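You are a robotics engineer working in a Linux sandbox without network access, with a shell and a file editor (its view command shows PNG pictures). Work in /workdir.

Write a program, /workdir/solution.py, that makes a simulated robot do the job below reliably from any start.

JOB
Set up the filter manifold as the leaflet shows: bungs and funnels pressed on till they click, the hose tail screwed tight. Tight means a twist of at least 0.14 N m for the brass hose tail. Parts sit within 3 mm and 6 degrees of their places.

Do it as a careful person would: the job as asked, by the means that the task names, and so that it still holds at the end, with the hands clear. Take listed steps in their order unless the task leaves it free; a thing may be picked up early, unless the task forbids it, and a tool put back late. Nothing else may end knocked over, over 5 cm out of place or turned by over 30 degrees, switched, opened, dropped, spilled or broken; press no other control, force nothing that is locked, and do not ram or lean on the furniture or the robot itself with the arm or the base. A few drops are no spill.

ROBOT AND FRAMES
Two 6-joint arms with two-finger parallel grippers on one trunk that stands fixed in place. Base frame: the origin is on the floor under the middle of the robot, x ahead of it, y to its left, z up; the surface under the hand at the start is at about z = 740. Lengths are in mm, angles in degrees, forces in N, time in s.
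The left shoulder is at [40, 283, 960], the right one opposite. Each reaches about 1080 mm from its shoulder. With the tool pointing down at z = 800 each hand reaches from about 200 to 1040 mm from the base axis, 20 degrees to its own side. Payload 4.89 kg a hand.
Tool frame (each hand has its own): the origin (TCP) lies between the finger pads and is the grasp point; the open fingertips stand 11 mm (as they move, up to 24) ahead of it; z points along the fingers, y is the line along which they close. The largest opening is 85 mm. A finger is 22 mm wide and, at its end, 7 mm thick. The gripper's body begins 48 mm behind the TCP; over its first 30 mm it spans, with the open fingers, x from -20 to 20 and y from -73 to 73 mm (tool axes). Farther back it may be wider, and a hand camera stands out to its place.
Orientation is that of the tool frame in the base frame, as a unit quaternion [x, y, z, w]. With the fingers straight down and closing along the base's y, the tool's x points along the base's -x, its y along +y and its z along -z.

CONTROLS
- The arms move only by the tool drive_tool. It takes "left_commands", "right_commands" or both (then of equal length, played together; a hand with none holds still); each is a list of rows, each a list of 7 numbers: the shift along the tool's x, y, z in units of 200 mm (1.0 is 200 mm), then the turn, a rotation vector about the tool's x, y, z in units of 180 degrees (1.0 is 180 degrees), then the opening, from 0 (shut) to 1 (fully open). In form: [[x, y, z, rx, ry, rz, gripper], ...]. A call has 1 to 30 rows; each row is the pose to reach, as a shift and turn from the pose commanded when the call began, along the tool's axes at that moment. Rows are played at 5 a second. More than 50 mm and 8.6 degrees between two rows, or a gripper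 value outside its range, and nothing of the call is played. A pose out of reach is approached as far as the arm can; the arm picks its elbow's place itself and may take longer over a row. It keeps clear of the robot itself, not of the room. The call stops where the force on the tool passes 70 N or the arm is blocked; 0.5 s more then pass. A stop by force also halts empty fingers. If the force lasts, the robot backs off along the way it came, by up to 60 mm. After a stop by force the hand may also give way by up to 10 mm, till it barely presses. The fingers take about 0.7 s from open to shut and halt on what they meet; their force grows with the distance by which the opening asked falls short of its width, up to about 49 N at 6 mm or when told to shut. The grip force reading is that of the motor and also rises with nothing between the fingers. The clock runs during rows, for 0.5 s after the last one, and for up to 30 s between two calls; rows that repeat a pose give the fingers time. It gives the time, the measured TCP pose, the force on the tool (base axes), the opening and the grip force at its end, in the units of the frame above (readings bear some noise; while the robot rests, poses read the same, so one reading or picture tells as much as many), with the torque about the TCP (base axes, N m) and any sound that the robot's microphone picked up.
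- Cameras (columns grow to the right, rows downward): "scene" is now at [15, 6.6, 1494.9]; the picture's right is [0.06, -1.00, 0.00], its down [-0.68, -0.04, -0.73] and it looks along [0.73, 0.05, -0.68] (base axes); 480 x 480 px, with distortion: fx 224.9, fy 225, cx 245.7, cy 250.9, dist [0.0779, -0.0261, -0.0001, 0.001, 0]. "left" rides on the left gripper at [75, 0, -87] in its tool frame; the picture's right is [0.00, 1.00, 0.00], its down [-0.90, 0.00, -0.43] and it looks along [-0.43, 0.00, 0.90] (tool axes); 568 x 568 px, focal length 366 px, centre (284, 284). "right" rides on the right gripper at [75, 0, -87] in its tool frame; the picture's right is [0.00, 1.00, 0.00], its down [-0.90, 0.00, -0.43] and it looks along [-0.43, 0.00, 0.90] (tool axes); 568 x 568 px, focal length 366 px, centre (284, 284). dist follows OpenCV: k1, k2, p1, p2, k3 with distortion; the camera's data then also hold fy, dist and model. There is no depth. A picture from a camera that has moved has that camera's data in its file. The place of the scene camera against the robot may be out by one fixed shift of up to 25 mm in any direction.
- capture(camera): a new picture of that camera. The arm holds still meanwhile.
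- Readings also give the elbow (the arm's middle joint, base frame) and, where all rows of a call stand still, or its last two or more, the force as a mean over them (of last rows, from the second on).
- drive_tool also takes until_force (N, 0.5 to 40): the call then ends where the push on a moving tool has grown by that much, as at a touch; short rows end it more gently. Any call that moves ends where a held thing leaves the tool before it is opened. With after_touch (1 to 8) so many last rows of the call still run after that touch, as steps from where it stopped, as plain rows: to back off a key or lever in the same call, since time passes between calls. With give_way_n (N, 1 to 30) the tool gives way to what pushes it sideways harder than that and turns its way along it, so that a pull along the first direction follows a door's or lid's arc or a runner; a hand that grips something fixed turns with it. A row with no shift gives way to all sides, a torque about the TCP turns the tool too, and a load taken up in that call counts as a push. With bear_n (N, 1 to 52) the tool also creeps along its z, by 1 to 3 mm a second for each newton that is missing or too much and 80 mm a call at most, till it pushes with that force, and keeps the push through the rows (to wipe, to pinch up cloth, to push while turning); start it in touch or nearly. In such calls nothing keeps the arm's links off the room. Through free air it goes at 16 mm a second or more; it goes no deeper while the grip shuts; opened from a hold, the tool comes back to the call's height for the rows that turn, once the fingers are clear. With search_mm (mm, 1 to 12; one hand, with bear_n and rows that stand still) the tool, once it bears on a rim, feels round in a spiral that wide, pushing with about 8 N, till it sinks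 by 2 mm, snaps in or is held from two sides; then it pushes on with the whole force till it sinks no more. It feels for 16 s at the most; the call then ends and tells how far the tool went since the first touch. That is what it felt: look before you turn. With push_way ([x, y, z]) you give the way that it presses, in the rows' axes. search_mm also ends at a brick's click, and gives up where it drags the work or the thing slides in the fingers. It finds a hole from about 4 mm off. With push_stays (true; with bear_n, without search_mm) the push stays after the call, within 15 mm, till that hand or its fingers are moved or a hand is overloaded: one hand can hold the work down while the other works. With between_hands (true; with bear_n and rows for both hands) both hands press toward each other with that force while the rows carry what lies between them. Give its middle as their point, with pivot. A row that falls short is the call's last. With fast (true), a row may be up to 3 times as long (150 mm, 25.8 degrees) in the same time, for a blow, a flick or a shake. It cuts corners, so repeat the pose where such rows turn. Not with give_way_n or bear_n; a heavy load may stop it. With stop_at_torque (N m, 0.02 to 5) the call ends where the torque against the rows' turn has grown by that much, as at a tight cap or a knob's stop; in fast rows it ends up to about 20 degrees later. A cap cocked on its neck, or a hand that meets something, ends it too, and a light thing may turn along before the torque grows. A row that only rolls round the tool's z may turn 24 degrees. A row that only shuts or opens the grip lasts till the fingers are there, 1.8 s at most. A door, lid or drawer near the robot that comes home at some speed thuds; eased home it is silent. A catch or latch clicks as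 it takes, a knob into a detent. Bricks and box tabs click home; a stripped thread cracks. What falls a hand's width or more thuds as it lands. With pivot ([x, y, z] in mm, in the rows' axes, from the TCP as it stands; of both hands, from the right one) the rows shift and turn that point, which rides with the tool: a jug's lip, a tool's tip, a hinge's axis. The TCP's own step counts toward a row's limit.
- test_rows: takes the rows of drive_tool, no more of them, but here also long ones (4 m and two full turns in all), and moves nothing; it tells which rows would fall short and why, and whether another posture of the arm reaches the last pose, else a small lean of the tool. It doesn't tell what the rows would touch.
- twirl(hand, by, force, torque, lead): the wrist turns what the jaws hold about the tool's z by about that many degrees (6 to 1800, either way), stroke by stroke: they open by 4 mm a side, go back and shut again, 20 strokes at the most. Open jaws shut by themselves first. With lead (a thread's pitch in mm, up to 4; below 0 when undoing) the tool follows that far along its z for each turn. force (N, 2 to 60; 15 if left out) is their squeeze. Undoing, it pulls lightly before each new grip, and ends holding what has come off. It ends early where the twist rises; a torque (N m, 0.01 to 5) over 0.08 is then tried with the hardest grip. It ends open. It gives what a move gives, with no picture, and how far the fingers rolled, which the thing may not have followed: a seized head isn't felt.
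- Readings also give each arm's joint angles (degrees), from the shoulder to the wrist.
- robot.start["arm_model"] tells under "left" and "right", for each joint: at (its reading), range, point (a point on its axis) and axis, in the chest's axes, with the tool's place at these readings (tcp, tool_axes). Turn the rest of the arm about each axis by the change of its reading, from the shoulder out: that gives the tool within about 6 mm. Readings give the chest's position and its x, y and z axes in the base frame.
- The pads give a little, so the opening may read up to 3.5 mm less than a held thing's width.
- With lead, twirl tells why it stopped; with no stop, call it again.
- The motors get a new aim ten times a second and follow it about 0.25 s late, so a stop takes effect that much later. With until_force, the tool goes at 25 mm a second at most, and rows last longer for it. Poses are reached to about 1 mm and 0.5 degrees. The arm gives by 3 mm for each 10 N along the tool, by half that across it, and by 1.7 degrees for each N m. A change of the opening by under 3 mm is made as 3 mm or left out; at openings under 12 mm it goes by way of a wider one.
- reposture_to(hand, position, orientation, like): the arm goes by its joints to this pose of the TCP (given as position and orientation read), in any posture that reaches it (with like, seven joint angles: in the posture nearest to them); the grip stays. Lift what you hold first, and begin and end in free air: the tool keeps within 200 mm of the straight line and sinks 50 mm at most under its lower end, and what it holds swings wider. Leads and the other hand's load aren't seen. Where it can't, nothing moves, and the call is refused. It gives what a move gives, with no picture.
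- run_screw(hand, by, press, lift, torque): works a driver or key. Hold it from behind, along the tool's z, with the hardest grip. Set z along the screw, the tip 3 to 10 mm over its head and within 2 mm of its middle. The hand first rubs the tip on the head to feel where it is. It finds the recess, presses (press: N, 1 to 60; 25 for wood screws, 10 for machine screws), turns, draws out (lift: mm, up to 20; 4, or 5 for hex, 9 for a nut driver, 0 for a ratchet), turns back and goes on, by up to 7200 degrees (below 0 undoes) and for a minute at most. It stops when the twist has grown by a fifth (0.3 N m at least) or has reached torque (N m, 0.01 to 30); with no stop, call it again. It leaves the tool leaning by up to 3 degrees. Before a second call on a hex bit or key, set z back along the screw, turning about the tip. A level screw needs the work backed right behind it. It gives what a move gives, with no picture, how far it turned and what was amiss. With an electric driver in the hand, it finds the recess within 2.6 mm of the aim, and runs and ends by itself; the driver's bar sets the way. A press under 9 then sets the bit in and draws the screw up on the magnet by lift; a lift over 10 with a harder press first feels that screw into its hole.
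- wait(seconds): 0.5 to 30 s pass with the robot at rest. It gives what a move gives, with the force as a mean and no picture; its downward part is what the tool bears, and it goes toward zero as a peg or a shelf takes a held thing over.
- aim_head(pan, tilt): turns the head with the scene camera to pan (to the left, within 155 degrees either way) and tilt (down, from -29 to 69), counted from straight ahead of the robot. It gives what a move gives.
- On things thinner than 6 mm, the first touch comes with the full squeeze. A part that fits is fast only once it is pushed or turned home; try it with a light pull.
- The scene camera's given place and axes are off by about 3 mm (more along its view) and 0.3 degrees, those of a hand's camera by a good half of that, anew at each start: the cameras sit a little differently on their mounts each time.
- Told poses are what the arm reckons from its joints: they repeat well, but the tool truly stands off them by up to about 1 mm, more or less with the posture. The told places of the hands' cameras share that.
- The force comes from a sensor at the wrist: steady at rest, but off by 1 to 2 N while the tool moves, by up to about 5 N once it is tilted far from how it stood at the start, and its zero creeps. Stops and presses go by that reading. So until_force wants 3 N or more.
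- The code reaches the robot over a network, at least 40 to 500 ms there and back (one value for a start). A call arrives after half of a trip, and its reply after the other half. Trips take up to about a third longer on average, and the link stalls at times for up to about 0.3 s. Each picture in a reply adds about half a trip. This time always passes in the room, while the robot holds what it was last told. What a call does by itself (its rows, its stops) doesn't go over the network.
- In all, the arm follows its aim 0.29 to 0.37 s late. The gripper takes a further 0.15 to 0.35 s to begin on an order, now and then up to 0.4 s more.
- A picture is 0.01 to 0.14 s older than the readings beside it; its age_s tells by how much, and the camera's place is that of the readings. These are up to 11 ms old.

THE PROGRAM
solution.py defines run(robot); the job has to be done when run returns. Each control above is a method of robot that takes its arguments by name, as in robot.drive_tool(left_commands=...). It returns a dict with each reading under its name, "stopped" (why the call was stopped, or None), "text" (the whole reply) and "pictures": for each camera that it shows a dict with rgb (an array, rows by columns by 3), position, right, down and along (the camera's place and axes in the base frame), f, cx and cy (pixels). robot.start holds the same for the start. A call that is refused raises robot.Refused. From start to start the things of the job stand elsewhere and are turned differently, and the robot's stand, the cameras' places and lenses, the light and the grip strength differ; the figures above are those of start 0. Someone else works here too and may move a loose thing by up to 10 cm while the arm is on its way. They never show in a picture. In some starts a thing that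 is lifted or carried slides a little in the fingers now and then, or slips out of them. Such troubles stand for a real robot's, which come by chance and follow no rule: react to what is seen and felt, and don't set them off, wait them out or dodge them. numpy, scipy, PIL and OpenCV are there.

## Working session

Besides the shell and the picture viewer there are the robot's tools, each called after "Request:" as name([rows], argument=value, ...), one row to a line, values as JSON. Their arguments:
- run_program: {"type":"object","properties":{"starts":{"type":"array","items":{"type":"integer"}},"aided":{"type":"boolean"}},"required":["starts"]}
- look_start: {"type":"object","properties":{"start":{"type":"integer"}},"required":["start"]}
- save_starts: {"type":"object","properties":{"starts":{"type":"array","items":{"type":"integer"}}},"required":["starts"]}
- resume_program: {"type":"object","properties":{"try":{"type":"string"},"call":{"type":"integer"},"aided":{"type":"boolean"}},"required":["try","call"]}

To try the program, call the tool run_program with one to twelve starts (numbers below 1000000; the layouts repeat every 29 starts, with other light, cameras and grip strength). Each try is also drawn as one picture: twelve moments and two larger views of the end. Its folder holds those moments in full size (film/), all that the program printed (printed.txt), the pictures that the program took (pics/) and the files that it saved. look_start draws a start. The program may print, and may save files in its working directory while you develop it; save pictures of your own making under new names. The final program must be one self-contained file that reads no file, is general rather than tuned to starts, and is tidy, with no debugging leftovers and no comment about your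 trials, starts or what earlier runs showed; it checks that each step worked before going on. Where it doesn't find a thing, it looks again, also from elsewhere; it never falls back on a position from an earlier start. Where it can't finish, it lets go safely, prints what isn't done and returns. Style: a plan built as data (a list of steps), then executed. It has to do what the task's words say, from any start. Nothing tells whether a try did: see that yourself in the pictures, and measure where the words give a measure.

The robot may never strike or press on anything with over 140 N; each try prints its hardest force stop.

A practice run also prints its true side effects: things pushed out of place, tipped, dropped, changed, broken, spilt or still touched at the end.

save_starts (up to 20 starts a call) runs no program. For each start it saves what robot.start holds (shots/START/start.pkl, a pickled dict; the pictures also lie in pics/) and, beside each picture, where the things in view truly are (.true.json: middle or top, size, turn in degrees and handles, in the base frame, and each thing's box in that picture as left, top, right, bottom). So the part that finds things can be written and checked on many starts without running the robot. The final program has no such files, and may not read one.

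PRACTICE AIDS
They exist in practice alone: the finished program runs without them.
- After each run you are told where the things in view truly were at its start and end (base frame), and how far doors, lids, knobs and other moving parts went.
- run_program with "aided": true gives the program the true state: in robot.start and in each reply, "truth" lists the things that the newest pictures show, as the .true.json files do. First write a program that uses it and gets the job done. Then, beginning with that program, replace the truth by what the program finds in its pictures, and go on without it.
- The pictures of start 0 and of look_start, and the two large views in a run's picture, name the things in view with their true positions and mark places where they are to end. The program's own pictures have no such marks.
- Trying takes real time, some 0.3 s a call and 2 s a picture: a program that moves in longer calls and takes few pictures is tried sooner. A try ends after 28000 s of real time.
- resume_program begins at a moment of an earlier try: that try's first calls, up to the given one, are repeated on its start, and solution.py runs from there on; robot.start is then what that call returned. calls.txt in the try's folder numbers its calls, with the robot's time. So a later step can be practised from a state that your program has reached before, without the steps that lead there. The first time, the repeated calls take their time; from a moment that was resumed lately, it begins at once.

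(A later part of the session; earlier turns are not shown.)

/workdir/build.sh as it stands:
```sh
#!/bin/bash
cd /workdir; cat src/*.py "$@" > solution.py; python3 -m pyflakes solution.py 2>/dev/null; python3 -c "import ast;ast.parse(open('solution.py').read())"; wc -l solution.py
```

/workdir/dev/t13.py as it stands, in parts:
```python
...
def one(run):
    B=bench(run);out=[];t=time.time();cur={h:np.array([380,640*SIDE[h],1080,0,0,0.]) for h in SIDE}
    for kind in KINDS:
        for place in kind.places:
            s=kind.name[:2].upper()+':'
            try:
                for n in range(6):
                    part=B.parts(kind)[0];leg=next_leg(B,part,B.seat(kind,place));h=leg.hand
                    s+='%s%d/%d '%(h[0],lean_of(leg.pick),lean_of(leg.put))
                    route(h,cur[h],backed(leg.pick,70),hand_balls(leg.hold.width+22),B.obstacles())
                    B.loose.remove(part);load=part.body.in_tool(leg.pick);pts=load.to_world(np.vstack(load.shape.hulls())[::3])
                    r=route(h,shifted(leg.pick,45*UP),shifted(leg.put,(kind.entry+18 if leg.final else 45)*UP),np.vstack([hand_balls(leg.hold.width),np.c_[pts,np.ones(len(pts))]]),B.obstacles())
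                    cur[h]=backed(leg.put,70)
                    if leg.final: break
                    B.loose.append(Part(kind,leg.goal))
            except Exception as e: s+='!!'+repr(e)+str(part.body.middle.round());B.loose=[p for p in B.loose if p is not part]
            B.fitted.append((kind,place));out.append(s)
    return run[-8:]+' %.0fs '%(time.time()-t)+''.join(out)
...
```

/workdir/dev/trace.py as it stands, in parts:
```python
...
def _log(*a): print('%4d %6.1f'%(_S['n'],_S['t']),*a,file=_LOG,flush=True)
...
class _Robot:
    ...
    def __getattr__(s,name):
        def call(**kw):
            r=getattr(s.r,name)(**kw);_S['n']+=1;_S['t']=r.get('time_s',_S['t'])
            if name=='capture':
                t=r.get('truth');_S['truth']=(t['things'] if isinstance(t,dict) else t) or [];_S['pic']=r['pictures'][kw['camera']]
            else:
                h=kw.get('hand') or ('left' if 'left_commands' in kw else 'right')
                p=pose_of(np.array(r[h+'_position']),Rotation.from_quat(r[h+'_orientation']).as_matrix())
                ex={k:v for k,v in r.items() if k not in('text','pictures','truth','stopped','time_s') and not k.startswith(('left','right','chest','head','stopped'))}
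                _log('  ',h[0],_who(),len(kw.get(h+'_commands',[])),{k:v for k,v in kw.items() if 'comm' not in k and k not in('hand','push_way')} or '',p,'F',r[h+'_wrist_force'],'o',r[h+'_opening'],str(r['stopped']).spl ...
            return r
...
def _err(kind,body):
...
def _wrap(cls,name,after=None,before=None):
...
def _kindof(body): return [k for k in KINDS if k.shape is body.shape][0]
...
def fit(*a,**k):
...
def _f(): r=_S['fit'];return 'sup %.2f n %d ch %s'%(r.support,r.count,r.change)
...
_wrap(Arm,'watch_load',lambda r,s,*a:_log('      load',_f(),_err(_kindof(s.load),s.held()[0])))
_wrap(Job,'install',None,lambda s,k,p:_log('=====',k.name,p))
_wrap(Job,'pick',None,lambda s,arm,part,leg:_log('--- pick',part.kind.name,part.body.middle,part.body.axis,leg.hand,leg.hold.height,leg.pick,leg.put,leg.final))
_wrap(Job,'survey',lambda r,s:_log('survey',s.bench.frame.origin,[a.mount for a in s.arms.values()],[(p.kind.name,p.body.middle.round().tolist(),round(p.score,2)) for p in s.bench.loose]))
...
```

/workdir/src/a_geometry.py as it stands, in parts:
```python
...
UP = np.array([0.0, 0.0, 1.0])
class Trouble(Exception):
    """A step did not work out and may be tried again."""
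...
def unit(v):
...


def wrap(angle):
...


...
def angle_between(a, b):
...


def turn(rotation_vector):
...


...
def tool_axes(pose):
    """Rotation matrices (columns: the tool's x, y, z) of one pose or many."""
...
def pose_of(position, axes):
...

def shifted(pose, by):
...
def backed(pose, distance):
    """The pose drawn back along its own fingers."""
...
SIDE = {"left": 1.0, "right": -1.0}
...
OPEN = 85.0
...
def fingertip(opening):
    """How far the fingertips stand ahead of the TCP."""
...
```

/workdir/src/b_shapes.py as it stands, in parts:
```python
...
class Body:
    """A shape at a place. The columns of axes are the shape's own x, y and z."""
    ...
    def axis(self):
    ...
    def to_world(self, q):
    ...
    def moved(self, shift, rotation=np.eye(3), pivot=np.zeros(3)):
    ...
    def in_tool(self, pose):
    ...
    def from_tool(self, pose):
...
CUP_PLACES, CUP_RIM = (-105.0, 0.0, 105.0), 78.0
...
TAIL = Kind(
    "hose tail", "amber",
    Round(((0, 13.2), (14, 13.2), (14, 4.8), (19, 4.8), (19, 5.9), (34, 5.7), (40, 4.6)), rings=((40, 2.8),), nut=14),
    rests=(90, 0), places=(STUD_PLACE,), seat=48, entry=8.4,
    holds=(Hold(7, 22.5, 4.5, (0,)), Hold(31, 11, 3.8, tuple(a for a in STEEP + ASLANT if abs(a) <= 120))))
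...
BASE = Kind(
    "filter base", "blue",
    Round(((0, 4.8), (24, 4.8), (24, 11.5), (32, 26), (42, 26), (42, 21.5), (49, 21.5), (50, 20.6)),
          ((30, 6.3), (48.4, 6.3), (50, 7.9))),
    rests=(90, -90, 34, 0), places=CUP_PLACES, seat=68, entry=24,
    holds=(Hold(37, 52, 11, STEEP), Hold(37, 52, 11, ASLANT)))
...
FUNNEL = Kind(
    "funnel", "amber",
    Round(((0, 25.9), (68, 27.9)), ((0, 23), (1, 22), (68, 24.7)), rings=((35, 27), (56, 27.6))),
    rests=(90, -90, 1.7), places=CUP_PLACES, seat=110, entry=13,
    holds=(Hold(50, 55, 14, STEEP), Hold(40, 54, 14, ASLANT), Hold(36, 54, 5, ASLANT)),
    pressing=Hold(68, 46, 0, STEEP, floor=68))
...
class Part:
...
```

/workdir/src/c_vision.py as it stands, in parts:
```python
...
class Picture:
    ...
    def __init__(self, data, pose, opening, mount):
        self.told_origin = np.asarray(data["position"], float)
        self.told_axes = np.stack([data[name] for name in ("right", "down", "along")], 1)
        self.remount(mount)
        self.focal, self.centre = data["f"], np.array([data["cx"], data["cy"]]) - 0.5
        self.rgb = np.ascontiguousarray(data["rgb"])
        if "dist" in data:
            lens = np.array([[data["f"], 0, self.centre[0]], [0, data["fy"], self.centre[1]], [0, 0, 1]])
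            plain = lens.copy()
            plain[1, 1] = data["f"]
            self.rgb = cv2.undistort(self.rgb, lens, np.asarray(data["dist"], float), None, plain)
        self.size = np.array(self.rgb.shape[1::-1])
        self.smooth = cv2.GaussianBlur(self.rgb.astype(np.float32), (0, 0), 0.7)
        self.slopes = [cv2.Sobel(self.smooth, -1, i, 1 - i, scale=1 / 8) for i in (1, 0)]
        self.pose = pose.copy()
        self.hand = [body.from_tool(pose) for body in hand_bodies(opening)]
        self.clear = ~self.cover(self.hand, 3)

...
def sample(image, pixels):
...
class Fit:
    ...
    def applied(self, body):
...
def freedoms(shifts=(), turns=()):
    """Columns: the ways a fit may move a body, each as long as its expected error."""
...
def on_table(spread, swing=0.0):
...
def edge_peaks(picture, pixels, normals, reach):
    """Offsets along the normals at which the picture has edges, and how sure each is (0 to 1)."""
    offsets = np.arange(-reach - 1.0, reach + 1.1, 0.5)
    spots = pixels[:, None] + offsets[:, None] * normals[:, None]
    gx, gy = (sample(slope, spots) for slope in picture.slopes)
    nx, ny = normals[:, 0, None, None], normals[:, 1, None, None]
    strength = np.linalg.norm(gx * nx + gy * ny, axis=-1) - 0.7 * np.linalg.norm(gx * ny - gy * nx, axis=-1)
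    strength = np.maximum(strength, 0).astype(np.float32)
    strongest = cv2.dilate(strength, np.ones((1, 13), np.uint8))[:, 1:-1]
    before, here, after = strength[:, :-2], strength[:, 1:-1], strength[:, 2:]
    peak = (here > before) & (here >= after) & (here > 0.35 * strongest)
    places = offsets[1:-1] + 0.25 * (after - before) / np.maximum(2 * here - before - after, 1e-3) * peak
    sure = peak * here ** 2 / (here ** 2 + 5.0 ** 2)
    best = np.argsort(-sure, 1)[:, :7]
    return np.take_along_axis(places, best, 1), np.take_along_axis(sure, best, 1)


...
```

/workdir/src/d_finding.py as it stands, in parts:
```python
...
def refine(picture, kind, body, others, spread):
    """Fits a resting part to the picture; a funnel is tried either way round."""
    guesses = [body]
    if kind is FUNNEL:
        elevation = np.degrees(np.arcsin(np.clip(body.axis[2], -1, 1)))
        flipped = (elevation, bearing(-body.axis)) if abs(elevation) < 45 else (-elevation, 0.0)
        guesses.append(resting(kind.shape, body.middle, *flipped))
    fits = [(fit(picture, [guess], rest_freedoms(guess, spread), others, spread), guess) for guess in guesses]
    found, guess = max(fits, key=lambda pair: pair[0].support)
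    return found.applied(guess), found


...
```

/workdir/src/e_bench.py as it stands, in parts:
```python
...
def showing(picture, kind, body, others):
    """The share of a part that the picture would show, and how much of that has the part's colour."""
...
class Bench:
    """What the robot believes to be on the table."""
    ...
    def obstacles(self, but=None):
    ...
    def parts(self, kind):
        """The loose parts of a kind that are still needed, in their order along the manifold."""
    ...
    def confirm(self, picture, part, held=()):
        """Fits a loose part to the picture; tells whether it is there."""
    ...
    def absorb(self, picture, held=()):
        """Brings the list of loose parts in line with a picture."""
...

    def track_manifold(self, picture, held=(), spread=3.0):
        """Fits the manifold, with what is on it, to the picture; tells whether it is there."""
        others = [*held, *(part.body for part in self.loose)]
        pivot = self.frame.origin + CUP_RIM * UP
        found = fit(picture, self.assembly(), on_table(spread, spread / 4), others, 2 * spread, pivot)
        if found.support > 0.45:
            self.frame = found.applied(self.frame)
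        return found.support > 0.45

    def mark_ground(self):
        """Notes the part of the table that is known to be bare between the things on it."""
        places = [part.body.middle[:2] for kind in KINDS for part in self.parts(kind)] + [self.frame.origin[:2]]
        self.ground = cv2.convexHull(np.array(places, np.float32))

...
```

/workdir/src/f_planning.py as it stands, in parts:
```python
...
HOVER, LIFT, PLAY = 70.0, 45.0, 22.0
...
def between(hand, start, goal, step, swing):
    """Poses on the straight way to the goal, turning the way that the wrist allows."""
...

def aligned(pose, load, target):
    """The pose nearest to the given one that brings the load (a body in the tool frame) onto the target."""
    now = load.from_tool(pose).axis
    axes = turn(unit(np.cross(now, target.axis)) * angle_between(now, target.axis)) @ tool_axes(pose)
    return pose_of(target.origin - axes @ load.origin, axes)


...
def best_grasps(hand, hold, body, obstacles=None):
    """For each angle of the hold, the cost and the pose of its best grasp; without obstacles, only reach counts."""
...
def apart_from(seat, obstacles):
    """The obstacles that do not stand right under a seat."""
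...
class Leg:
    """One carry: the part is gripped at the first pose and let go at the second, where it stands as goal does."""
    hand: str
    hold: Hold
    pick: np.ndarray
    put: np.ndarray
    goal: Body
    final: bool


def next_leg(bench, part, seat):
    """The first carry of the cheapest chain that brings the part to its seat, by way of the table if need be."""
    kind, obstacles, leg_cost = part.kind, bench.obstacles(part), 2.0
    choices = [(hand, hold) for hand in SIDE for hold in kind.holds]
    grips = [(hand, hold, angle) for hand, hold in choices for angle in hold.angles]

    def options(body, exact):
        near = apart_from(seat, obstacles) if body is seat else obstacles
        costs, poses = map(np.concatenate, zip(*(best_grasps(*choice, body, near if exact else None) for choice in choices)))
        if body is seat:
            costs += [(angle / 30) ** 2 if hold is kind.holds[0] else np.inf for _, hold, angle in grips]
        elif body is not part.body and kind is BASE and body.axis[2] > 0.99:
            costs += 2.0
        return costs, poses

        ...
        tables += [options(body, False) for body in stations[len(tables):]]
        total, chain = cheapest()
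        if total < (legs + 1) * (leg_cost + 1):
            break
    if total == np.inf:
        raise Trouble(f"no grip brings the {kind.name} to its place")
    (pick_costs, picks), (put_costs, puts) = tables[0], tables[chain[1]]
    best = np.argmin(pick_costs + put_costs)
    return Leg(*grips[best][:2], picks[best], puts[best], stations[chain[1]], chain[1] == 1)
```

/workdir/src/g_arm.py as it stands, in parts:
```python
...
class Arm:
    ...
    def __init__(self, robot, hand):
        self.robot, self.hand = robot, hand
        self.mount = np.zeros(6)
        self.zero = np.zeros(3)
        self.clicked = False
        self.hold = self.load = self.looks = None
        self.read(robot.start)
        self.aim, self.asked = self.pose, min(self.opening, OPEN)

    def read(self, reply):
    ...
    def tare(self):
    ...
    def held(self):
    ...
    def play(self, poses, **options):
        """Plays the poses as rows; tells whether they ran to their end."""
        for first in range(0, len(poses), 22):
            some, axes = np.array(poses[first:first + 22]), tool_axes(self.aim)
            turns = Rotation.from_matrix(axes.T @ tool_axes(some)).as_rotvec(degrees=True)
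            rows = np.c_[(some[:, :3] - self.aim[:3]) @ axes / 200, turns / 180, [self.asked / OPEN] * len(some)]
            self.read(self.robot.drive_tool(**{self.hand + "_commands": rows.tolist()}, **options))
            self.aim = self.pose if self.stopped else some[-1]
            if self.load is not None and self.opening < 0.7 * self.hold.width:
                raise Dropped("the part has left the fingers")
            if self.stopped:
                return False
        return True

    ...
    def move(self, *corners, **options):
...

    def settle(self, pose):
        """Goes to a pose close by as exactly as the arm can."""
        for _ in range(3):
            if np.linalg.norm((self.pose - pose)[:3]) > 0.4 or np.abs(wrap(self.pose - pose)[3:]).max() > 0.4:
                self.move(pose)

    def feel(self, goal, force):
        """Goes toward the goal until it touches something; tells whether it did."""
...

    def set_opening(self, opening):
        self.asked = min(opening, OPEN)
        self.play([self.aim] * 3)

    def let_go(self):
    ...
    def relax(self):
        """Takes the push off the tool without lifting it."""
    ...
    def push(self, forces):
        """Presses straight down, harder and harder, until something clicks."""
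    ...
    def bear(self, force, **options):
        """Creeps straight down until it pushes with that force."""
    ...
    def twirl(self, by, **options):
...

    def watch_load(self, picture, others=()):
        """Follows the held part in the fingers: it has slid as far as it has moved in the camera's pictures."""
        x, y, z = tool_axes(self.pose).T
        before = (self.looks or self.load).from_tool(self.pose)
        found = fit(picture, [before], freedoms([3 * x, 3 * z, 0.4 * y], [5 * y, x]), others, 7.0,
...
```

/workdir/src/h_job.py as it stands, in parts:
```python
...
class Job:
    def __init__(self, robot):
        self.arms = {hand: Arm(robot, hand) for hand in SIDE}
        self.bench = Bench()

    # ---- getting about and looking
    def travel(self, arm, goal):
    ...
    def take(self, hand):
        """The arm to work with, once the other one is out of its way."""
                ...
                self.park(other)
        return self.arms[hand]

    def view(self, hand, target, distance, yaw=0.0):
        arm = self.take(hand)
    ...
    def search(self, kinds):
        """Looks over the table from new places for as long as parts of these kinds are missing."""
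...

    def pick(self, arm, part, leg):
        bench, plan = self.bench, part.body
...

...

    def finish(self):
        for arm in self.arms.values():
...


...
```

View /workdir/tmp/m.png

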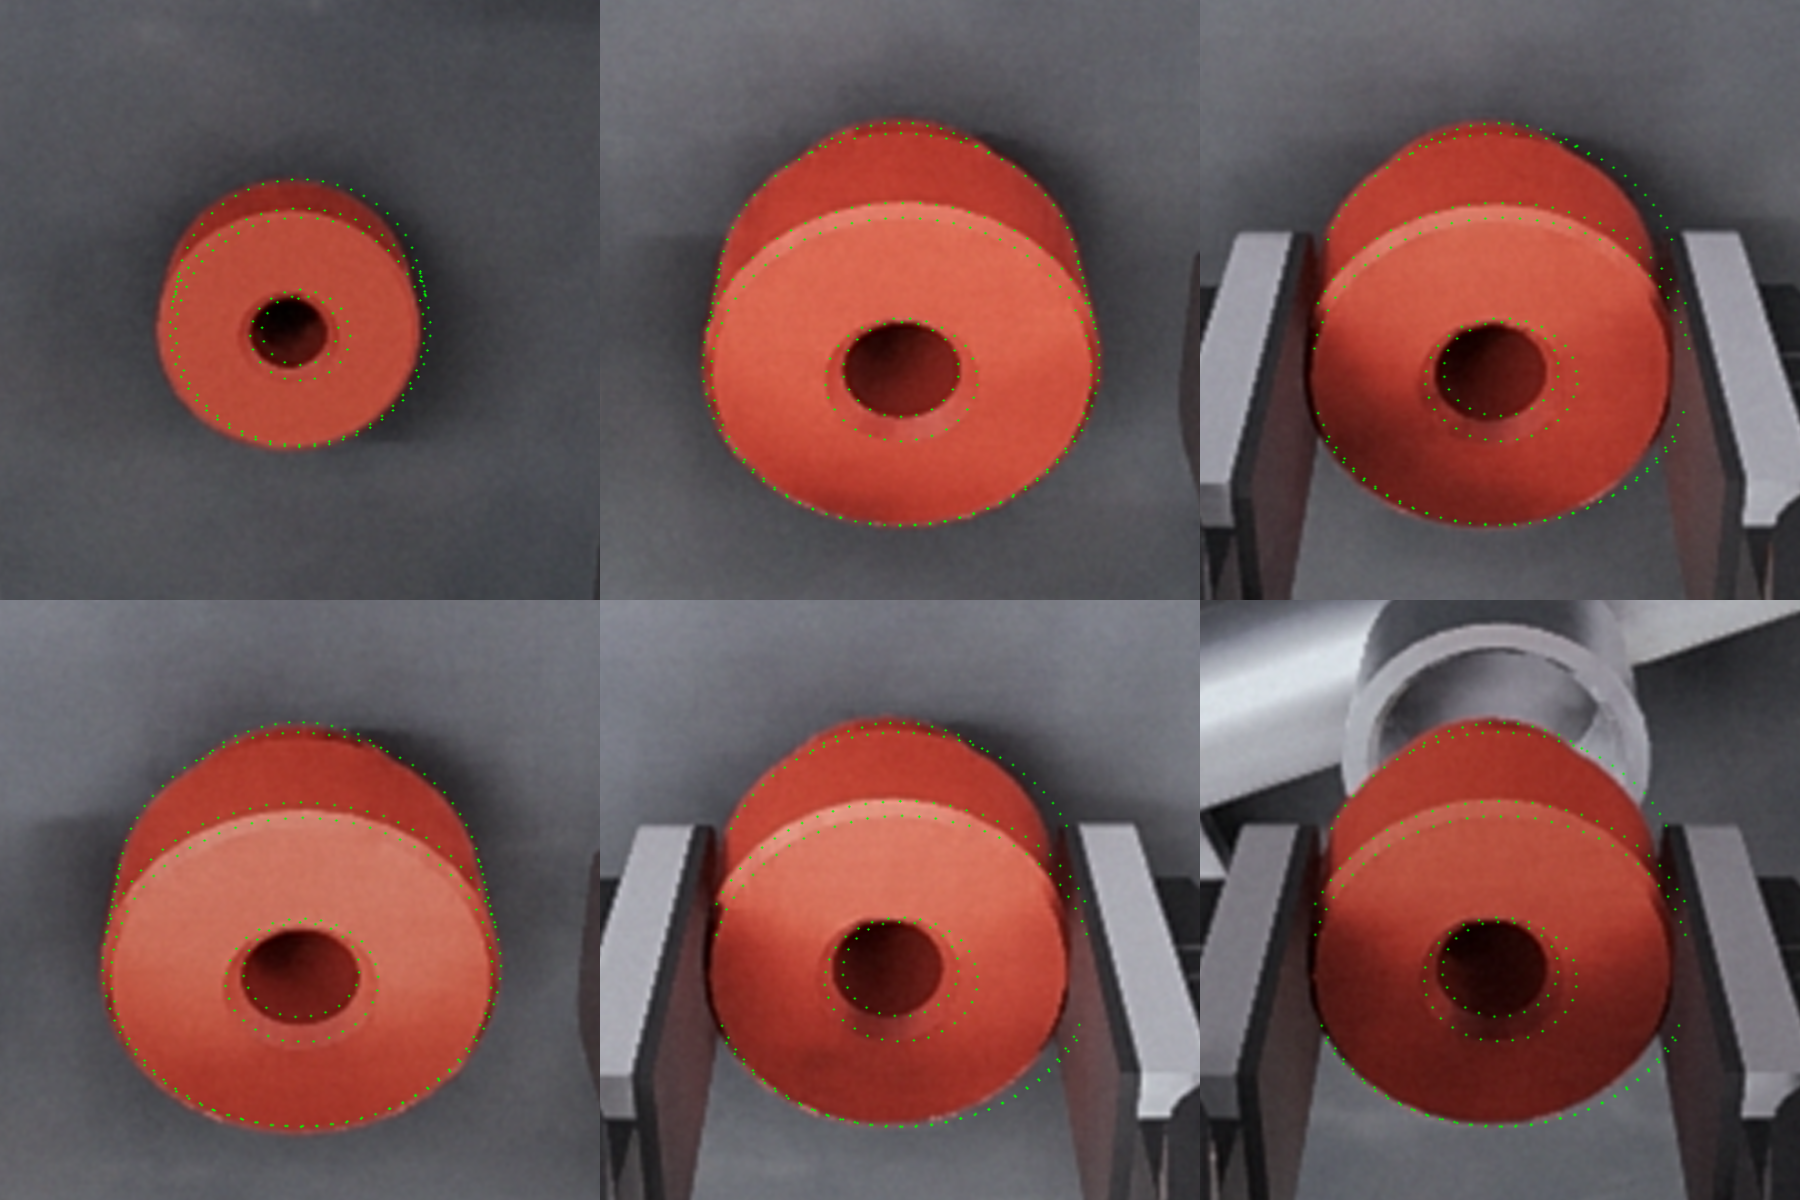

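```bash
cd /workdir && python3 - <<'E'
p='src/c_vision.py';s=open(p).read()
s=s.replace("        self.slopes = [cv2.Sobel(self.smooth, -1, i, 1 - i, scale=1 / 8) for i in (1, 0)]\n","")
s=s.replace('''    offsets = np.arange(-reach - 1.0, reach + 1.1, 0.5)
    spots = pixels[:, None] + offsets[:, None] * normals[:, None]
    gx, gy = (sample(slope, spots) for slope in picture.slopes)
    nx, ny = normals[:, 0, None, None], normals[:, 1, None, None]
    strength = np.linalg.norm(gx * nx + gy * ny, axis=-1) - 0.7 * np.linalg.norm(gx * ny - gy * nx, axis=-1)
    strength = np.maximum(strength, 0).astype(np.float32)
''','''    offsets = np.arange(-reach - 2.0, reach + 2.1, 0.5)
    spots = pixels[:, None] + offsets[:, None] * normals[:, None]
    left, middle, right = (sample(picture.smooth, spots + side * normals[:, None, ::-1] * [1, -1]) for side in (-1, 0, 1))
    level, slant, offsets = (left + 2 * middle + right) / 8, (right - left)[:, 2:-2] / 2, offsets[2:-2]
    strength = np.linalg.norm(level[:, 4:] - level[:, :-4], axis=-1) - 0.7 * np.linalg.norm(slant, axis=-1)
    strength = np.maximum(strength, 0).astype(np.float32)
''')
open(p,'w').write(s)

p='src/d_finding.py';s=open(p).read()
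s=s.replace('''    """Fits a resting part to the picture; a funnel is tried either way round."""
    guesses = [body]
''','''    """Fits a resting part to the picture; a funnel is tried either way round, a nut at several turns."""
    guesses = [body]
    if kind is TAIL and body.axis[2] > 0.9:
        guesses += [body.moved(0.0, turn(angle * UP), body.middle) for angle in (-20, 20)]
''')
open(p,'w').write(s)

p='src/e_bench.py';s=open(p).read()
i=s.index("    def track_manifold(");j=s.index("    def mark_ground(")
s=s[:i]+'''    def track_manifold(self, picture, held=()):
        """Fits the manifold, with what is on it, to the picture; tells whether it is there."""
        others = [*held, *(part.body for part in self.loose)]
        found = fit(picture, self.assembly(), on_table(3.0, 0.7), others, 6.0, self.frame.origin + CUP_RIM * UP)
        if found.support > 0.33:
            self.frame = found.applied(self.frame)
        return found.support > 0.33

    def find_seat(self, picture, kind, place, held):
        """Where a part has to go, judged by the pieces that will carry it."""
        seat, assembly = self.seat(kind, place), self.assembly()
        under = [body for body in assembly if np.linalg.norm(body.middle - seat.origin) < 34]
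        found = fit(picture, under, on_table(1.0), [*held, *(body for body in assembly if body not in under)], 2.5)
        return found.applied(seat)

    def seated(self, picture, kind, place):
        """Whether the picture shows the part on its seat."""
        seat = self.seat(kind, place)
        others = [body for body in self.assembly() if np.linalg.norm(body.middle - seat.middle) > 1]
        found = fit(picture, [seat], freedoms(np.diag([1.0, 1.0, 2.0]), 3 * np.eye(3)[:2]), others, 4.0)
        return (found.support > 0.3 and showing(picture, kind, found.applied(seat), others)[1] > 0.7
                and np.linalg.norm(found.change[:3]) < 3 and np.linalg.norm(found.change[3:]) < 5)

'''+s[j:]
open(p,'w').write(s)

p='src/f_planning.py';s=open(p).read()
s=s.replace('''def aligned(pose, load, target):
    """The pose nearest to the given one that brings the load (a body in the tool frame) onto the target."""
    now = load.from_tool(pose).axis
    axes = turn(unit(np.cross(now, target.axis)) * angle_between(now, target.axis)) @ tool_axes(pose)
    return pose_of(target.origin - axes @ load.origin, axes)
''','''def holding(load, body):
    """The tool pose at which a load (a body in the tool frame) stands as the given body does."""
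    axes = body.axes @ load.axes.T
    return pose_of(body.origin - axes @ load.origin, axes)


def aligned(pose, load, target):
    """The pose nearest to the given one that brings the load onto the target, however it is spun about its axis."""
    now = load.from_tool(pose)
    tilt = turn(unit(np.cross(now.axis, target.axis)) * angle_between(now.axis, target.axis))
    return holding(load, Body(load.shape, target.origin, tilt @ now.axes))
''')
s=s.replace('''    put: np.ndarray
    goal: Body
''','''    put: np.ndarray
    start: Body
    goal: Body
''').replace('''"""One carry: the part is gripped at the first pose and let go at the second, where it stands as goal does."""''','''"""One carry: the tool's poses at its two ends, and how the part stands there."""''')
s=s.replace("picks[best], puts[best], stations[chain[1]]","picks[best], puts[best], part.body, stations[chain[1]]")
s=s.replace("def next_leg(bench, part, seat):","def next_leg(bench, part, seat, ready):").replace('''by way of the table if need be."""''','''by way of the table if need be.

    ready is the hand that is over the table already.
    """''')
s=s.replace('''        elif body is not part.body and kind is BASE and body.axis[2] > 0.99:
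''','''        elif body is part.body:
            costs += [0.4 * (hand != ready) for hand, _, _ in grips]
        elif kind is BASE and body.axis[2] > 0.99:
''')
open(p,'w').write(s)

p='src/g_arm.py';s=open(p).read()
s=s.replace('''            if self.load is not None and self.opening < 0.7 * self.hold.width:
''','''            if self.load is not None and (self.opening < 0.7 * self.hold.width or "left the tool" in str(self.stopped)):
''')
i=s.index("    def settle(");j=s.index("    def set_opening(")
s=s[:i]+'''    def feel(self, corners, force):
        """Goes slowly from corner to corner until it touches something; tells whether it did."""
        self.tare()
        return not self.play(np.vstack([between(self.hand, start, goal, 5.0, 2.0)
                                        for start, goal in zip([self.aim, *corners], corners)]), until_force=force)

    def lower(self, pose, height, past, force):
        """Comes straight down on a pose, feeling its way from that height over it to a little past it."""
        self.move(shifted(pose, (height + 10) * UP), shifted(pose, (height + 2) * UP))
        self.aim = self.pose
        return self.feel([shifted(pose, height * UP), shifted(pose, -past * UP)], force)

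'''+s[j:]
i=s.index("    def watch_load(")
s=s[:i]+'''    def note_load(self, picture, body):
        """Takes the part that rested as this body to be held now, where the picture shows it."""
        load = body.in_tool(self.pose)
        body = load.moved(load.to_world(self.hold.height * UP) * [0, -1, 0]).from_tool(self.pose)
        found = fit(picture, [body], freedoms(np.diag([1.5, 1.5, 0.3]), 0.5 * np.eye(3)), search=3.0)
        self.load = found.applied(body).in_tool(self.pose)

    def watch_load(self, picture):
        """Follows the held part, should it have slid or swung in the fingers."""
        x, y, z = tool_axes(self.pose).T
        body, down = self.held()[0], unit(y * y[2] - UP)
        found = fit(picture, [body], freedoms([4 * down, 0.6 * np.cross(y, down), 0.3 * y], [4 * y]), (), 8.0,
                    body.to_world(self.hold.height * UP))
        if found.support < 0.25:
            raise Trouble("the part does not sit in the fingers as it should")
        if np.linalg.norm(found.change[:3]) > 1.2 or np.linalg.norm(found.change[3:]) > 2.0:
            self.load = found.applied(body).in_tool(self.pose)
'''
s=s.replace("self.hold = self.load = self.looks = None","self.hold = self.load = None")
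open(p,'w').write(s)

p='src/h_job.py';s=open(p).read()
s=s.replace("        self.bench = Bench()\n","        self.arm = self.arms[\"right\"]\n        self.bench = Bench()\n")
s=s.replace('''        return self.arms[hand]

    def view''','''        self.arm = self.arms[hand]
        return self.arm

    def view''')
i=s.index("    def pick(");j=s.index("    def finish(")
s=s[:i]+'''    def pick(self, part, leg):
        """Takes up the part; tells whether it lay as the leg expects."""
        bench, arm, name = self.bench, self.take(leg.hand), part.kind.name
        arm.asked, arm.hold = min(leg.hold.width + PLAY, OPEN), leg.hold
        self.travel(arm, backed(leg.pick, HOVER))
        picture = arm.picture()
        bench.absorb(picture)
        if part in bench.loose and not bench.confirm(picture, part):
            bench.loose.remove(part)
        if part not in bench.loose or np.trace(part.body.axes @ leg.start.axes.T) < 2.93:
            return False
        grasp = leg.start.in_tool(leg.pick)
        pose = holding(grasp, part.body)
        if arm.feel([backed(pose, HOVER - 5), pose], 8) and np.linalg.norm((arm.pose - pose)[:3]) > 3:
            raise Trouble(f"the fingers met something on the way to the {name}")
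        if not bench.confirm(arm.picture(), part):
            raise Trouble(f"the {name} is not between the fingers")
        pose = holding(grasp, part.body)
        if np.linalg.norm((arm.pose - pose)[:3]) > 1.3:
            arm.aim = arm.pose
            arm.move(pose)
        arm.set_opening(leg.hold.shut)
        if abs(arm.opening - leg.hold.width + 1) > 4.5:
            raise Trouble(f"the fingers closed on {arm.opening:.0f} mm, not on the {name}")
        bench.loose.remove(part)
        arm.note_load(arm.picture(), part.body)
        arm.move(shifted(arm.aim, LIFT * UP))
        return True

    def withdraw(self):
        self.arm.let_go()
        self.arm.move(backed(self.arm.aim, HOVER))

    def set_down(self, kind, pose, body):
        arm = self.arm
        self.travel(arm, shifted(pose, LIFT * UP))
        arm.watch_load(arm.picture())
        arm.lower(aligned(pose, arm.load, body), 10, 8, 4)
        arm.relax()
        self.bench.loose.append(Part(kind, body))
        self.withdraw()
        self.bench.absorb(arm.picture())

    def insert(self, kind, place, pose):
        bench, arm = self.bench, self.arm
        self.travel(arm, shifted(pose, (kind.entry + 22) * UP))
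        for _ in range(3):
            picture = arm.picture()
            arm.watch_load(picture)
            if not bench.track_manifold(picture, arm.held()):
                raise Trouble("the manifold is not where it was")
            pose = aligned(pose, arm.load, bench.find_seat(picture, kind, place, arm.held()))
            arm.lower(pose, kind.entry + 3, 4, 7)
            slack = 6.5 if kind is TAIL else 2.5
            if arm.pose[2] - pose[2] > slack:
                arm.bear(9, search_mm=5)
                arm.relax()
            if arm.pose[2] - pose[2] < slack:
                return
            arm.move(shifted(arm.pose, (pose[2] - arm.pose[2] + kind.entry + 22) * UP))
        raise Trouble(f"the {kind.name} does not go in")

    def screw(self):
        self.arm.bear(6)
        for _ in range(3):
            self.arm.twirl(1440, lead=1.5, force=20, torque=0.3)
            if "torque" in str(self.arm.stopped):
                return
        raise Trouble("the hose tail does not get tight")

    def press(self, kind, place):
        """Presses a part home with the fingertips."""
        seat, hold = self.bench.seat(kind, place), kind.pressing
        others = apart_from(seat, self.bench.obstacles())
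        options = [(cost + abs(angle) / 10 + (hand != self.arm.hand), hand, pose) for hand in SIDE
                   for angle, cost, pose in zip(hold.angles, *best_grasps(hand, hold, seat, others))]
        cost, hand, pose = min(options, key=lambda option: option[0])
        if cost == np.inf:
            raise Trouble(f"neither hand can press the {kind.name}")
        x, _, z = tool_axes(pose).T
        edge = pose[:3] + fingertip(hold.width) * z - 11 * np.sign(x[2].round(2)) * x
        pose = shifted(pose, seat.to_world(hold.height * UP) - edge)
        arm = self.take(hand)
        arm.asked, arm.clicked = hold.width, False
        self.travel(arm, shifted(pose, 15 * UP))
        arm.feel([shifted(pose, 8 * UP), shifted(pose, -5 * UP)], 5)
        arm.push((25, 42, 54, 64))
        arm.asked = hold.width + 2 * PLAY
        arm.move(shifted(arm.pose, 10 * UP), backed(shifted(arm.pose, 10 * UP), HOVER))

    def carry(self, kind, place):
        """Brings a part one leg nearer to its seat."""
        bench = self.bench
        self.search([kind])
        if not bench.parts(kind):
            raise Trouble(f"no {kind.name} is to be seen")
        part = bench.parts(kind)[0]
        leg = next_leg(bench, part, bench.seat(kind, place), self.arm.hand)
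        if not self.pick(part, leg):
            return
        if not leg.final:
            return self.set_down(kind, leg.put, leg.goal)
        self.arm.clicked = False
        self.insert(kind, place, leg.put)
        if kind is TAIL:
            self.screw()
        if kind is FUNNEL:
            self.arm.push((20, 32))
        bench.fitted.append((kind, place))
        self.withdraw()
        if kind.pressing and not self.arm.clicked:
            self.press(kind, place)
        picture = self.arm.picture()
        bench.track_manifold(picture)
        bench.seated(picture, kind, place)

    def install(self, kind, place):
        for _ in range(8):
            if (kind, place) not in self.bench.fitted:
                self.carry(kind, place)

'''+s[j:]
open(p,'w').write(s)

p='dev/trace.py';s=open(p).read()
s=s.replace("'o',r[h+'_opening'],","'o',r[h+'_opening'],'g',r[h+'_grasp_force'],")
s=s.replace("lambda s,arm,part,leg:","lambda s,part,leg:")
s=s.replace("_wrap(Job,'install'","""_wrap(Arm,'note_load',lambda r,s,*a:_log('      note',_f(),'at',s.load.to_world(s.hold.height*UP),_err(_kindof(s.load),s.held()[0])))
_wrap(Bench,'find_seat',lambda r,s,*a:_log('      seat',_f()))
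_wrap(Bench,'seated',lambda r,s,pic,k,p:_log('      seated',r,_f(),_err(k,s.seat(k,p))))
_wrap(Arm,'lower',lambda r,s,pose,*a:_log('      lowered: off',wrap(s.pose-pose)),lambda s,pose,*a:_log('      lower to',pose))
_wrap(Job,'install'""")
open(p,'w').write(s)
E
sed -i "s/B.seat(kind,place));h=leg.hand/B.seat(kind,place),'right');h=leg.hand/" dev/t13.py
./build.sh dev/trace.py; cd dev; OMP_NUM_THREADS=1 timeout 570 python3 t11.py | grep -v "err 999\|err [0-3]\." | tr '\n' ' '
```

```text
1534 solution.py
_start29 t=6.4 missing []    support disc [934. 407. 776.] sc 0.76 det 0.82 err 4.2 0  _start30 t=6.5 missing [] _start31 t=7.1 missing [] _start32 t=7.3 missing [] _start33 t=6.2 missing [] _start34 t=7.2 missing [] _start36 t=6.7 missing [] _start39 t=7.3 missing [] _start41 t=6.0 missing [] _start42 t=5.6 missing [] _start44 t=6.5 missing [] _start47 t=5.7 missing [] _start49 t=6.8 missing [] _start50 t=6.1 missing [] _start51 t=6.6 missing [] _start55 t=7.5 missing [] 
```

Request:
run_program(starts=[33,30,31,32,36,39], aided=true)

```text
start 33: the program ran to its end; ended at 566 s after 262 calls; force stops 0; side effects: man funnel2 is still touched; picture: runs/018_start33/film.png
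truly, at the start (base frame, mm): steel manifold middle [700.0, 122.0, 779.0], turned -90.0 degrees; blue filter base middle [502.0, 315.0, 765.0], turned -108.0 degrees; white support disc middle [615.0, 445.0, 776.0], turned -90.0 degrees; funnel lid middle [753.0, -300.0, 753.0], turned -93.0 degrees; blue filter base middle [612.0, 567.0, 765.0], turned -89.0 degrees; white support disc middle [690.0, 445.0, 776.0], turned -90.0 degrees; funnel lid middle [980.0, -206.0, 753.0], turned 90.0 degrees; blue filter base middle [778.0, 546.0, 765.0], turned -112.0 degrees; white support disc middle [765.0, 445.0, 776.0], turned -90.0 degrees; funnel lid middle [853.0, 84.0, 753.0], turned 32.0 degrees; red bung middle [575.0, 301.0, 753.0], turned 7.0 degrees; amber funnel middle [591.0, -276.0, 767.0], turned -22.0 degrees; red bung middle [810.0, 167.0, 753.0], turned 112.0 degrees; amber funnel middle [760.0, -135.0, 767.0], turned -70.0 degrees; red bung middle [845.0, 290.0, 753.0], turned 65.0 degrees; amber funnel middle [583.0, 225.0, 767.0], turned -165.0 degrees
truly, at the end (base frame, mm): steel manifold middle [699.0, 122.0, 779.0], turned -90.0 degrees; blue filter base middle [699.0, 34.0, 833.0], turned -130.0 degrees; white support disc middle [699.0, 34.0, 858.0], turned -130.0 degrees; funnel lid middle [753.0, -300.0, 753.0], turned -93.0 degrees; blue filter base middle [700.0, 245.0, 833.0], turned -120.0 degrees; white support disc middle [700.0, 245.0, 858.0], turned -102.0 degrees; funnel lid middle [980.0, -206.0, 753.0], turned 90.0 degrees; blue filter base middle [700.0, 140.0, 833.0], turned -141.0 degrees; white support disc middle [700.0, 140.0, 858.0], turned -111.0 degrees; funnel lid middle [853.0, 84.0, 753.0], turned 32.0 degrees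; amber funnel middle [591.0, -276.0, 767.0], turned -22.0 degrees; amber funnel middle [760.0, -135.0, 767.0], turned -70.0 degrees; red bung middle [699.0, 140.0, 819.0], turned 55.0 degrees; amber funnel middle [700.0, 245.0, 884.0], turned 172.0 degrees; brass hose tail middle [699.0, -45.0, 808.0], turned 0.0 degrees; filter block middle [690.0, 404.0, 758.0], turned -90.0 degrees
Refused: 1.0588235294117647 is not a number from 0 to 1
calls 261 pics 83 real 561 cpu 28

start 30: the program ran to its end; ended at 558 s after 296 calls; force stops 0; side effects: none; picture: runs/018_start30/film.png
truly, at the start (base frame, mm): steel manifold middle [705.0, 41.0, 779.0], turned -91.0 degrees; blue filter base middle [563.0, 450.0, 765.0], turned -71.0 degrees; white support disc middle [615.0, 345.0, 776.0], turned -90.0 degrees; funnel lid middle [526.0, -139.0, 753.0], turned -23.0 degrees; blue filter base middle [844.0, 123.0, 765.0], turned 32.0 degrees; white support disc middle [690.0, 345.0, 776.0], turned -90.0 degrees; funnel lid middle [608.0, -437.0, 753.0], turned -37.0 degrees; blue filter base middle [844.0, 271.0, 765.0], turned -55.0 degrees; white support disc middle [765.0, 345.0, 776.0], turned -90.0 degrees; funnel lid middle [687.0, -233.0, 753.0], turned 177.0 degrees; red bung middle [590.0, 114.0, 753.0], turned 82.0 degrees; amber funnel middle [823.0, -60.0, 767.0], turned 8.0 degrees; red bung middle [593.0, -43.0, 753.0], turned -17.0 degrees; amber funnel middle [611.0, -332.0, 767.0], turned -156.0 degrees; red bung middle [532.0, -4.0, 753.0], turned -98.0 degrees; amber funnel middle [800.0, -206.0, 767.0], turned 107.0 degrees
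truly, at the end (base frame, mm): steel manifold middle [705.0, 41.0, 779.0], turned -91.0 degrees; blue filter base middle [708.0, 164.0, 833.0], turned -103.0 degrees; white support disc middle [702.0, -46.0, 858.0], turned -132.0 degrees; funnel lid middle [526.0, -139.0, 753.0], turned -23.0 degrees; blue filter base middle [703.0, -46.0, 833.0], turned 11.0 degrees; white support disc middle [704.0, 58.0, 858.0], turned -122.0 degrees; blue filter base middle [705.0, 58.0, 833.0], turned -76.0 degrees; white support disc middle [707.0, 164.0, 858.0], turned -101.0 degrees; red bung middle [708.0, 163.0, 819.0], turned 80.0 degrees; amber funnel middle [600.0, 66.0, 767.0], turned 126.0 degrees; red bung middle [703.0, -47.0, 819.0], turned -18.0 degrees; red bung middle [705.0, 58.0, 819.0], turned -90.0 degrees; amber funnel middle [800.0, -206.0, 767.0], turned 107.0 degrees; brass hose tail middle [701.0, -127.0, 808.0], turned 179.0 degrees; filter block middle [690.0, 305.0, 758.0], turned -90.0 degrees; leaflet middle [1017.0, 76.0, 873.0], turned -92.0 degrees
<run_path>.Trouble: the funnel is not between the fingers
calls 296 pics 103 real 497 cpu 45 ['296:the funnel is not between the fingers']

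start 31: the program ran to its end; ended at 53 s after 36 calls; force stops 0; side effects: none; picture: runs/018_start31/film.png
truly, at the start (base frame, mm): steel manifold middle [734.0, 62.0, 779.0], turned -95.0 degrees; blue filter base middle [615.0, 200.0, 765.0], turned -91.0 degrees; white support disc middle [698.0, 390.0, 776.0], turned -95.0 degrees; funnel lid middle [657.0, -234.0, 753.0], turned -1.0 degrees; blue filter base middle [702.0, 489.0, 765.0], turned 27.0 degrees; white support disc middle [773.0, 383.0, 776.0], turned -95.0 degrees; funnel lid middle [742.0, -178.0, 753.0], turned 22.0 degrees; blue filter base middle [897.0, 171.0, 765.0], turned 111.0 degrees; white support disc middle [847.0, 376.0, 776.0], turned -95.0 degrees; funnel lid middle [829.0, -268.0, 753.0], turned 95.0 degrees; red bung middle [892.0, 81.0, 753.0], turned -61.0 degrees; amber funnel middle [833.0, -391.0, 767.0], turned -81.0 degrees; red bung middle [863.0, -36.0, 753.0], turned 152.0 degrees; amber funnel middle [586.0, -97.0, 767.0], turned -127.0 degrees; red bung middle [603.0, 111.0, 753.0], turned -10.0 degrees; amber funnel middle [900.0, -157.0, 767.0], turned -133.0 degrees
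truly, at the end (base frame, mm): steel manifold middle [734.0, 62.0, 779.0], turned -95.0 degrees; blue filter base middle [615.0, 200.0, 765.0], turned -91.0 degrees; white support disc middle [698.0, 390.0, 776.0], turned -95.0 degrees; funnel lid middle [657.0, -234.0, 753.0], turned -1.0 degrees; blue filter base middle [702.0, 489.0, 765.0], turned 27.0 degrees; white support disc middle [773.0, 383.0, 776.0], turned -95.0 degrees; funnel lid middle [742.0, -178.0, 753.0], turned 22.0 degrees; blue filter base middle [897.0, 171.0, 765.0], turned 111.0 degrees; white support disc middle [847.0, 376.0, 776.0], turned -95.0 degrees; funnel lid middle [829.0, -268.0, 753.0], turned 95.0 degrees; red bung middle [892.0, 81.0, 753.0], turned -61.0 degrees; amber funnel middle [833.0, -391.0, 767.0], turned -81.0 degrees; red bung middle [863.0, -36.0, 753.0], turned 152.0 degrees; amber funnel middle [586.0, -97.0, 767.0], turned -127.0 degrees; red bung middle [603.0, 111.0, 753.0], turned -10.0 degrees; amber funnel middle [900.0, -157.0, 767.0], turned -133.0 degrees
<run_path>.Trouble: the manifold is not to be seen
calls 36 pics 16 real 45 cpu 3 ['36:the manifold is not to be seen']

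start 32: the program ran to its end; ended at 135 s after 66 calls; force stops 0; side effects: none; picture: runs/018_start32/film.png
truly, at the start (base frame, mm): steel manifold middle [850.0, 222.0, 779.0], turned -90.0 degrees; blue filter base middle [669.0, 363.0, 765.0], turned -5.0 degrees; white support disc middle [687.0, 587.0, 776.0], turned -99.0 degrees; funnel lid middle [774.0, -145.0, 753.0], turned 27.0 degrees; blue filter base middle [952.0, 667.0, 765.0], turned 175.0 degrees; white support disc middle [761.0, 576.0, 776.0], turned -99.0 degrees; funnel lid middle [773.0, -15.0, 753.0], turned -123.0 degrees; blue filter base middle [983.0, 353.0, 765.0], turned -134.0 degrees; white support disc middle [836.0, 564.0, 776.0], turned -99.0 degrees; funnel lid middle [910.0, -187.0, 753.0], turned 15.0 degrees; red bung middle [736.0, 300.0, 753.0], turned 85.0 degrees; amber funnel middle [724.0, 108.0, 767.0], turned -166.0 degrees; red bung middle [747.0, 239.0, 753.0], turned -129.0 degrees; amber funnel middle [966.0, 239.0, 767.0], turned -86.0 degrees; red bung middle [684.0, 28.0, 753.0], turned -85.0 degrees; amber funnel middle [1025.0, -80.0, 767.0], turned 117.0 degrees
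truly, at the end (base frame, mm): steel manifold middle [850.0, 222.0, 779.0], turned -90.0 degrees; blue filter base middle [669.0, 363.0, 765.0], turned -5.0 degrees; white support disc middle [687.0, 587.0, 776.0], turned -99.0 degrees; funnel lid middle [774.0, -145.0, 753.0], turned 27.0 degrees; blue filter base middle [952.0, 667.0, 765.0], turned 175.0 degrees; white support disc middle [761.0, 576.0, 776.0], turned -99.0 degrees; funnel lid middle [773.0, -15.0, 753.0], turned -123.0 degrees; blue filter base middle [983.0, 353.0, 765.0], turned -134.0 degrees; white support disc middle [836.0, 564.0, 776.0], turned -99.0 degrees; funnel lid middle [910.0, -187.0, 753.0], turned 15.0 degrees; red bung middle [736.0, 300.0, 753.0], turned 85.0 degrees; amber funnel middle [724.0, 108.0, 767.0], turned -166.0 degrees; red bung middle [747.0, 239.0, 753.0], turned -129.0 degrees; amber funnel middle [966.0, 239.0, 767.0], turned -86.0 degrees; red bung middle [684.0, 28.0, 753.0], turned -85.0 degrees; amber funnel middle [1025.0, -80.0, 767.0], turned 117.0 degrees
<run_path>.Trouble: the fingers closed on 0 mm, not on the hose tail
calls 66 pics 28 real 124 cpu 13 ['66:the fingers closed on 0 mm, not on the hose tail']

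start 36: the program ran to its end; ended at 595 s after 279 calls; force stops 0; side effects: man funnel0 is still touched; picture: runs/018_start36/film.png
truly, at the start (base frame, mm): steel manifold middle [854.0, 117.0, 779.0], turned -90.0 degrees; blue filter base middle [679.0, 283.0, 765.0], turned -151.0 degrees; white support disc middle [840.0, 453.0, 776.0], turned -102.0 degrees; funnel lid middle [850.0, -207.0, 753.0], turned -155.0 degrees; blue filter base middle [685.0, 436.0, 765.0], turned -113.0 degrees; white support disc middle [913.0, 438.0, 776.0], turned -102.0 degrees; funnel lid middle [740.0, -31.0, 753.0], turned 163.0 degrees; blue filter base middle [755.0, 531.0, 765.0], turned -177.0 degrees; white support disc middle [987.0, 423.0, 776.0], turned -102.0 degrees; funnel lid middle [745.0, -134.0, 753.0], turned 65.0 degrees; red bung middle [687.0, 189.0, 753.0], turned 30.0 degrees; amber funnel middle [687.0, 65.0, 767.0], turned -163.0 degrees; red bung middle [1002.0, 154.0, 753.0], turned -37.0 degrees; amber funnel middle [981.0, -139.0, 767.0], turned 41.0 degrees; red bung middle [747.0, 207.0, 753.0], turned -9.0 degrees; amber funnel middle [786.0, -331.0, 767.0], turned -164.0 degrees
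truly, at the end (base frame, mm): steel manifold middle [853.0, 117.0, 779.0], turned -90.0 degrees; blue filter base middle [854.0, 30.0, 833.0], turned -169.0 degrees; white support disc middle [853.0, 242.0, 858.0], turned -113.0 degrees; funnel lid middle [850.0, -207.0, 753.0], turned -155.0 degrees; blue filter base middle [853.0, 134.0, 833.0], turned -134.0 degrees; white support disc middle [853.0, 135.0, 858.0], turned -121.0 degrees; funnel lid middle [740.0, -31.0, 753.0], turned 163.0 degrees; blue filter base middle [853.0, 240.0, 833.0], turned 162.0 degrees; white support disc middle [854.0, 30.0, 858.0], turned -121.0 degrees; funnel lid middle [745.0, -134.0, 753.0], turned 65.0 degrees; red bung middle [853.0, 135.0, 819.0], turned 36.0 degrees; amber funnel middle [853.0, 242.0, 885.0], turned -172.0 degrees; amber funnel middle [981.0, -139.0, 767.0], turned 41.0 degrees; amber funnel middle [786.0, -331.0, 767.0], turned -164.0 degrees; brass hose tail middle [854.0, -50.0, 808.0], turned 120.0 degrees; filter block middle [905.0, 398.0, 758.0], turned -102.0 degrees
Refused: 1.0588235294117647 is not a number from 0 to 1
calls 278 pics 88 real 570 cpu 25

start 39: the program ran to its end; ended at 295 s after 104 calls; force stops 1, the hardest at 116 N; side effects: man bung0 is still touched; picture: runs/018_start39/film.png
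truly, at the start (base frame, mm): steel manifold middle [888.0, 85.0, 779.0], turned -91.0 degrees; blue filter base middle [838.0, 501.0, 765.0], turned 38.0 degrees; white support disc middle [715.0, 395.0, 776.0], turned -90.0 degrees; funnel lid middle [695.0, -290.0, 753.0], turned -12.0 degrees; blue filter base middle [599.0, 112.0, 765.0], turned -158.0 degrees; white support disc middle [790.0, 395.0, 776.0], turned -90.0 degrees; funnel lid middle [604.0, -258.0, 753.0], turned -15.0 degrees; blue filter base middle [618.0, 347.0, 765.0], turned -118.0 degrees; white support disc middle [865.0, 395.0, 776.0], turned -90.0 degrees; funnel lid middle [947.0, -272.0, 753.0], turned 168.0 degrees; red bung middle [657.0, 28.0, 753.0], turned -50.0 degrees; amber funnel middle [772.0, -93.0, 767.0], turned 63.0 degrees; red bung middle [599.0, -19.0, 753.0], turned 180.0 degrees; amber funnel middle [666.0, -101.0, 767.0], turned -169.0 degrees; red bung middle [719.0, 179.0, 753.0], turned 120.0 degrees; amber funnel middle [693.0, -197.0, 767.0], turned -10.0 degrees
truly, at the end (base frame, mm): steel manifold middle [888.0, 86.0, 779.0], turned -91.0 degrees; funnel lid middle [695.0, -290.0, 753.0], turned -12.0 degrees; blue filter base middle [599.0, 112.0, 765.0], turned -158.0 degrees; funnel lid middle [604.0, -258.0, 753.0], turned -15.0 degrees; funnel lid middle [947.0, -272.0, 753.0], turned 168.0 degrees; red bung middle [890.0, 103.0, 855.0], turned -42.0 degrees; amber funnel middle [772.0, -93.0, 767.0], turned 63.0 degrees; red bung middle [599.0, -19.0, 753.0], turned 180.0 degrees; amber funnel middle [666.0, -101.0, 767.0], turned -169.0 degrees; red bung middle [889.0, 208.0, 819.0], turned 124.0 degrees; amber funnel middle [693.0,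 -197.0, 767.0], turned -10.0 degrees; brass hose tail middle [886.0, -82.0, 808.0], turned 119.0 degrees; leaflet middle [1079.0, 56.0, 873.0], turned -88.0 degrees
<run_path>.Trouble: the part does not sit in the fingers as it should
calls 104 pics 34 real 278 cpu 14 ['104:the part does not sit in the fingers as it shoul']
```

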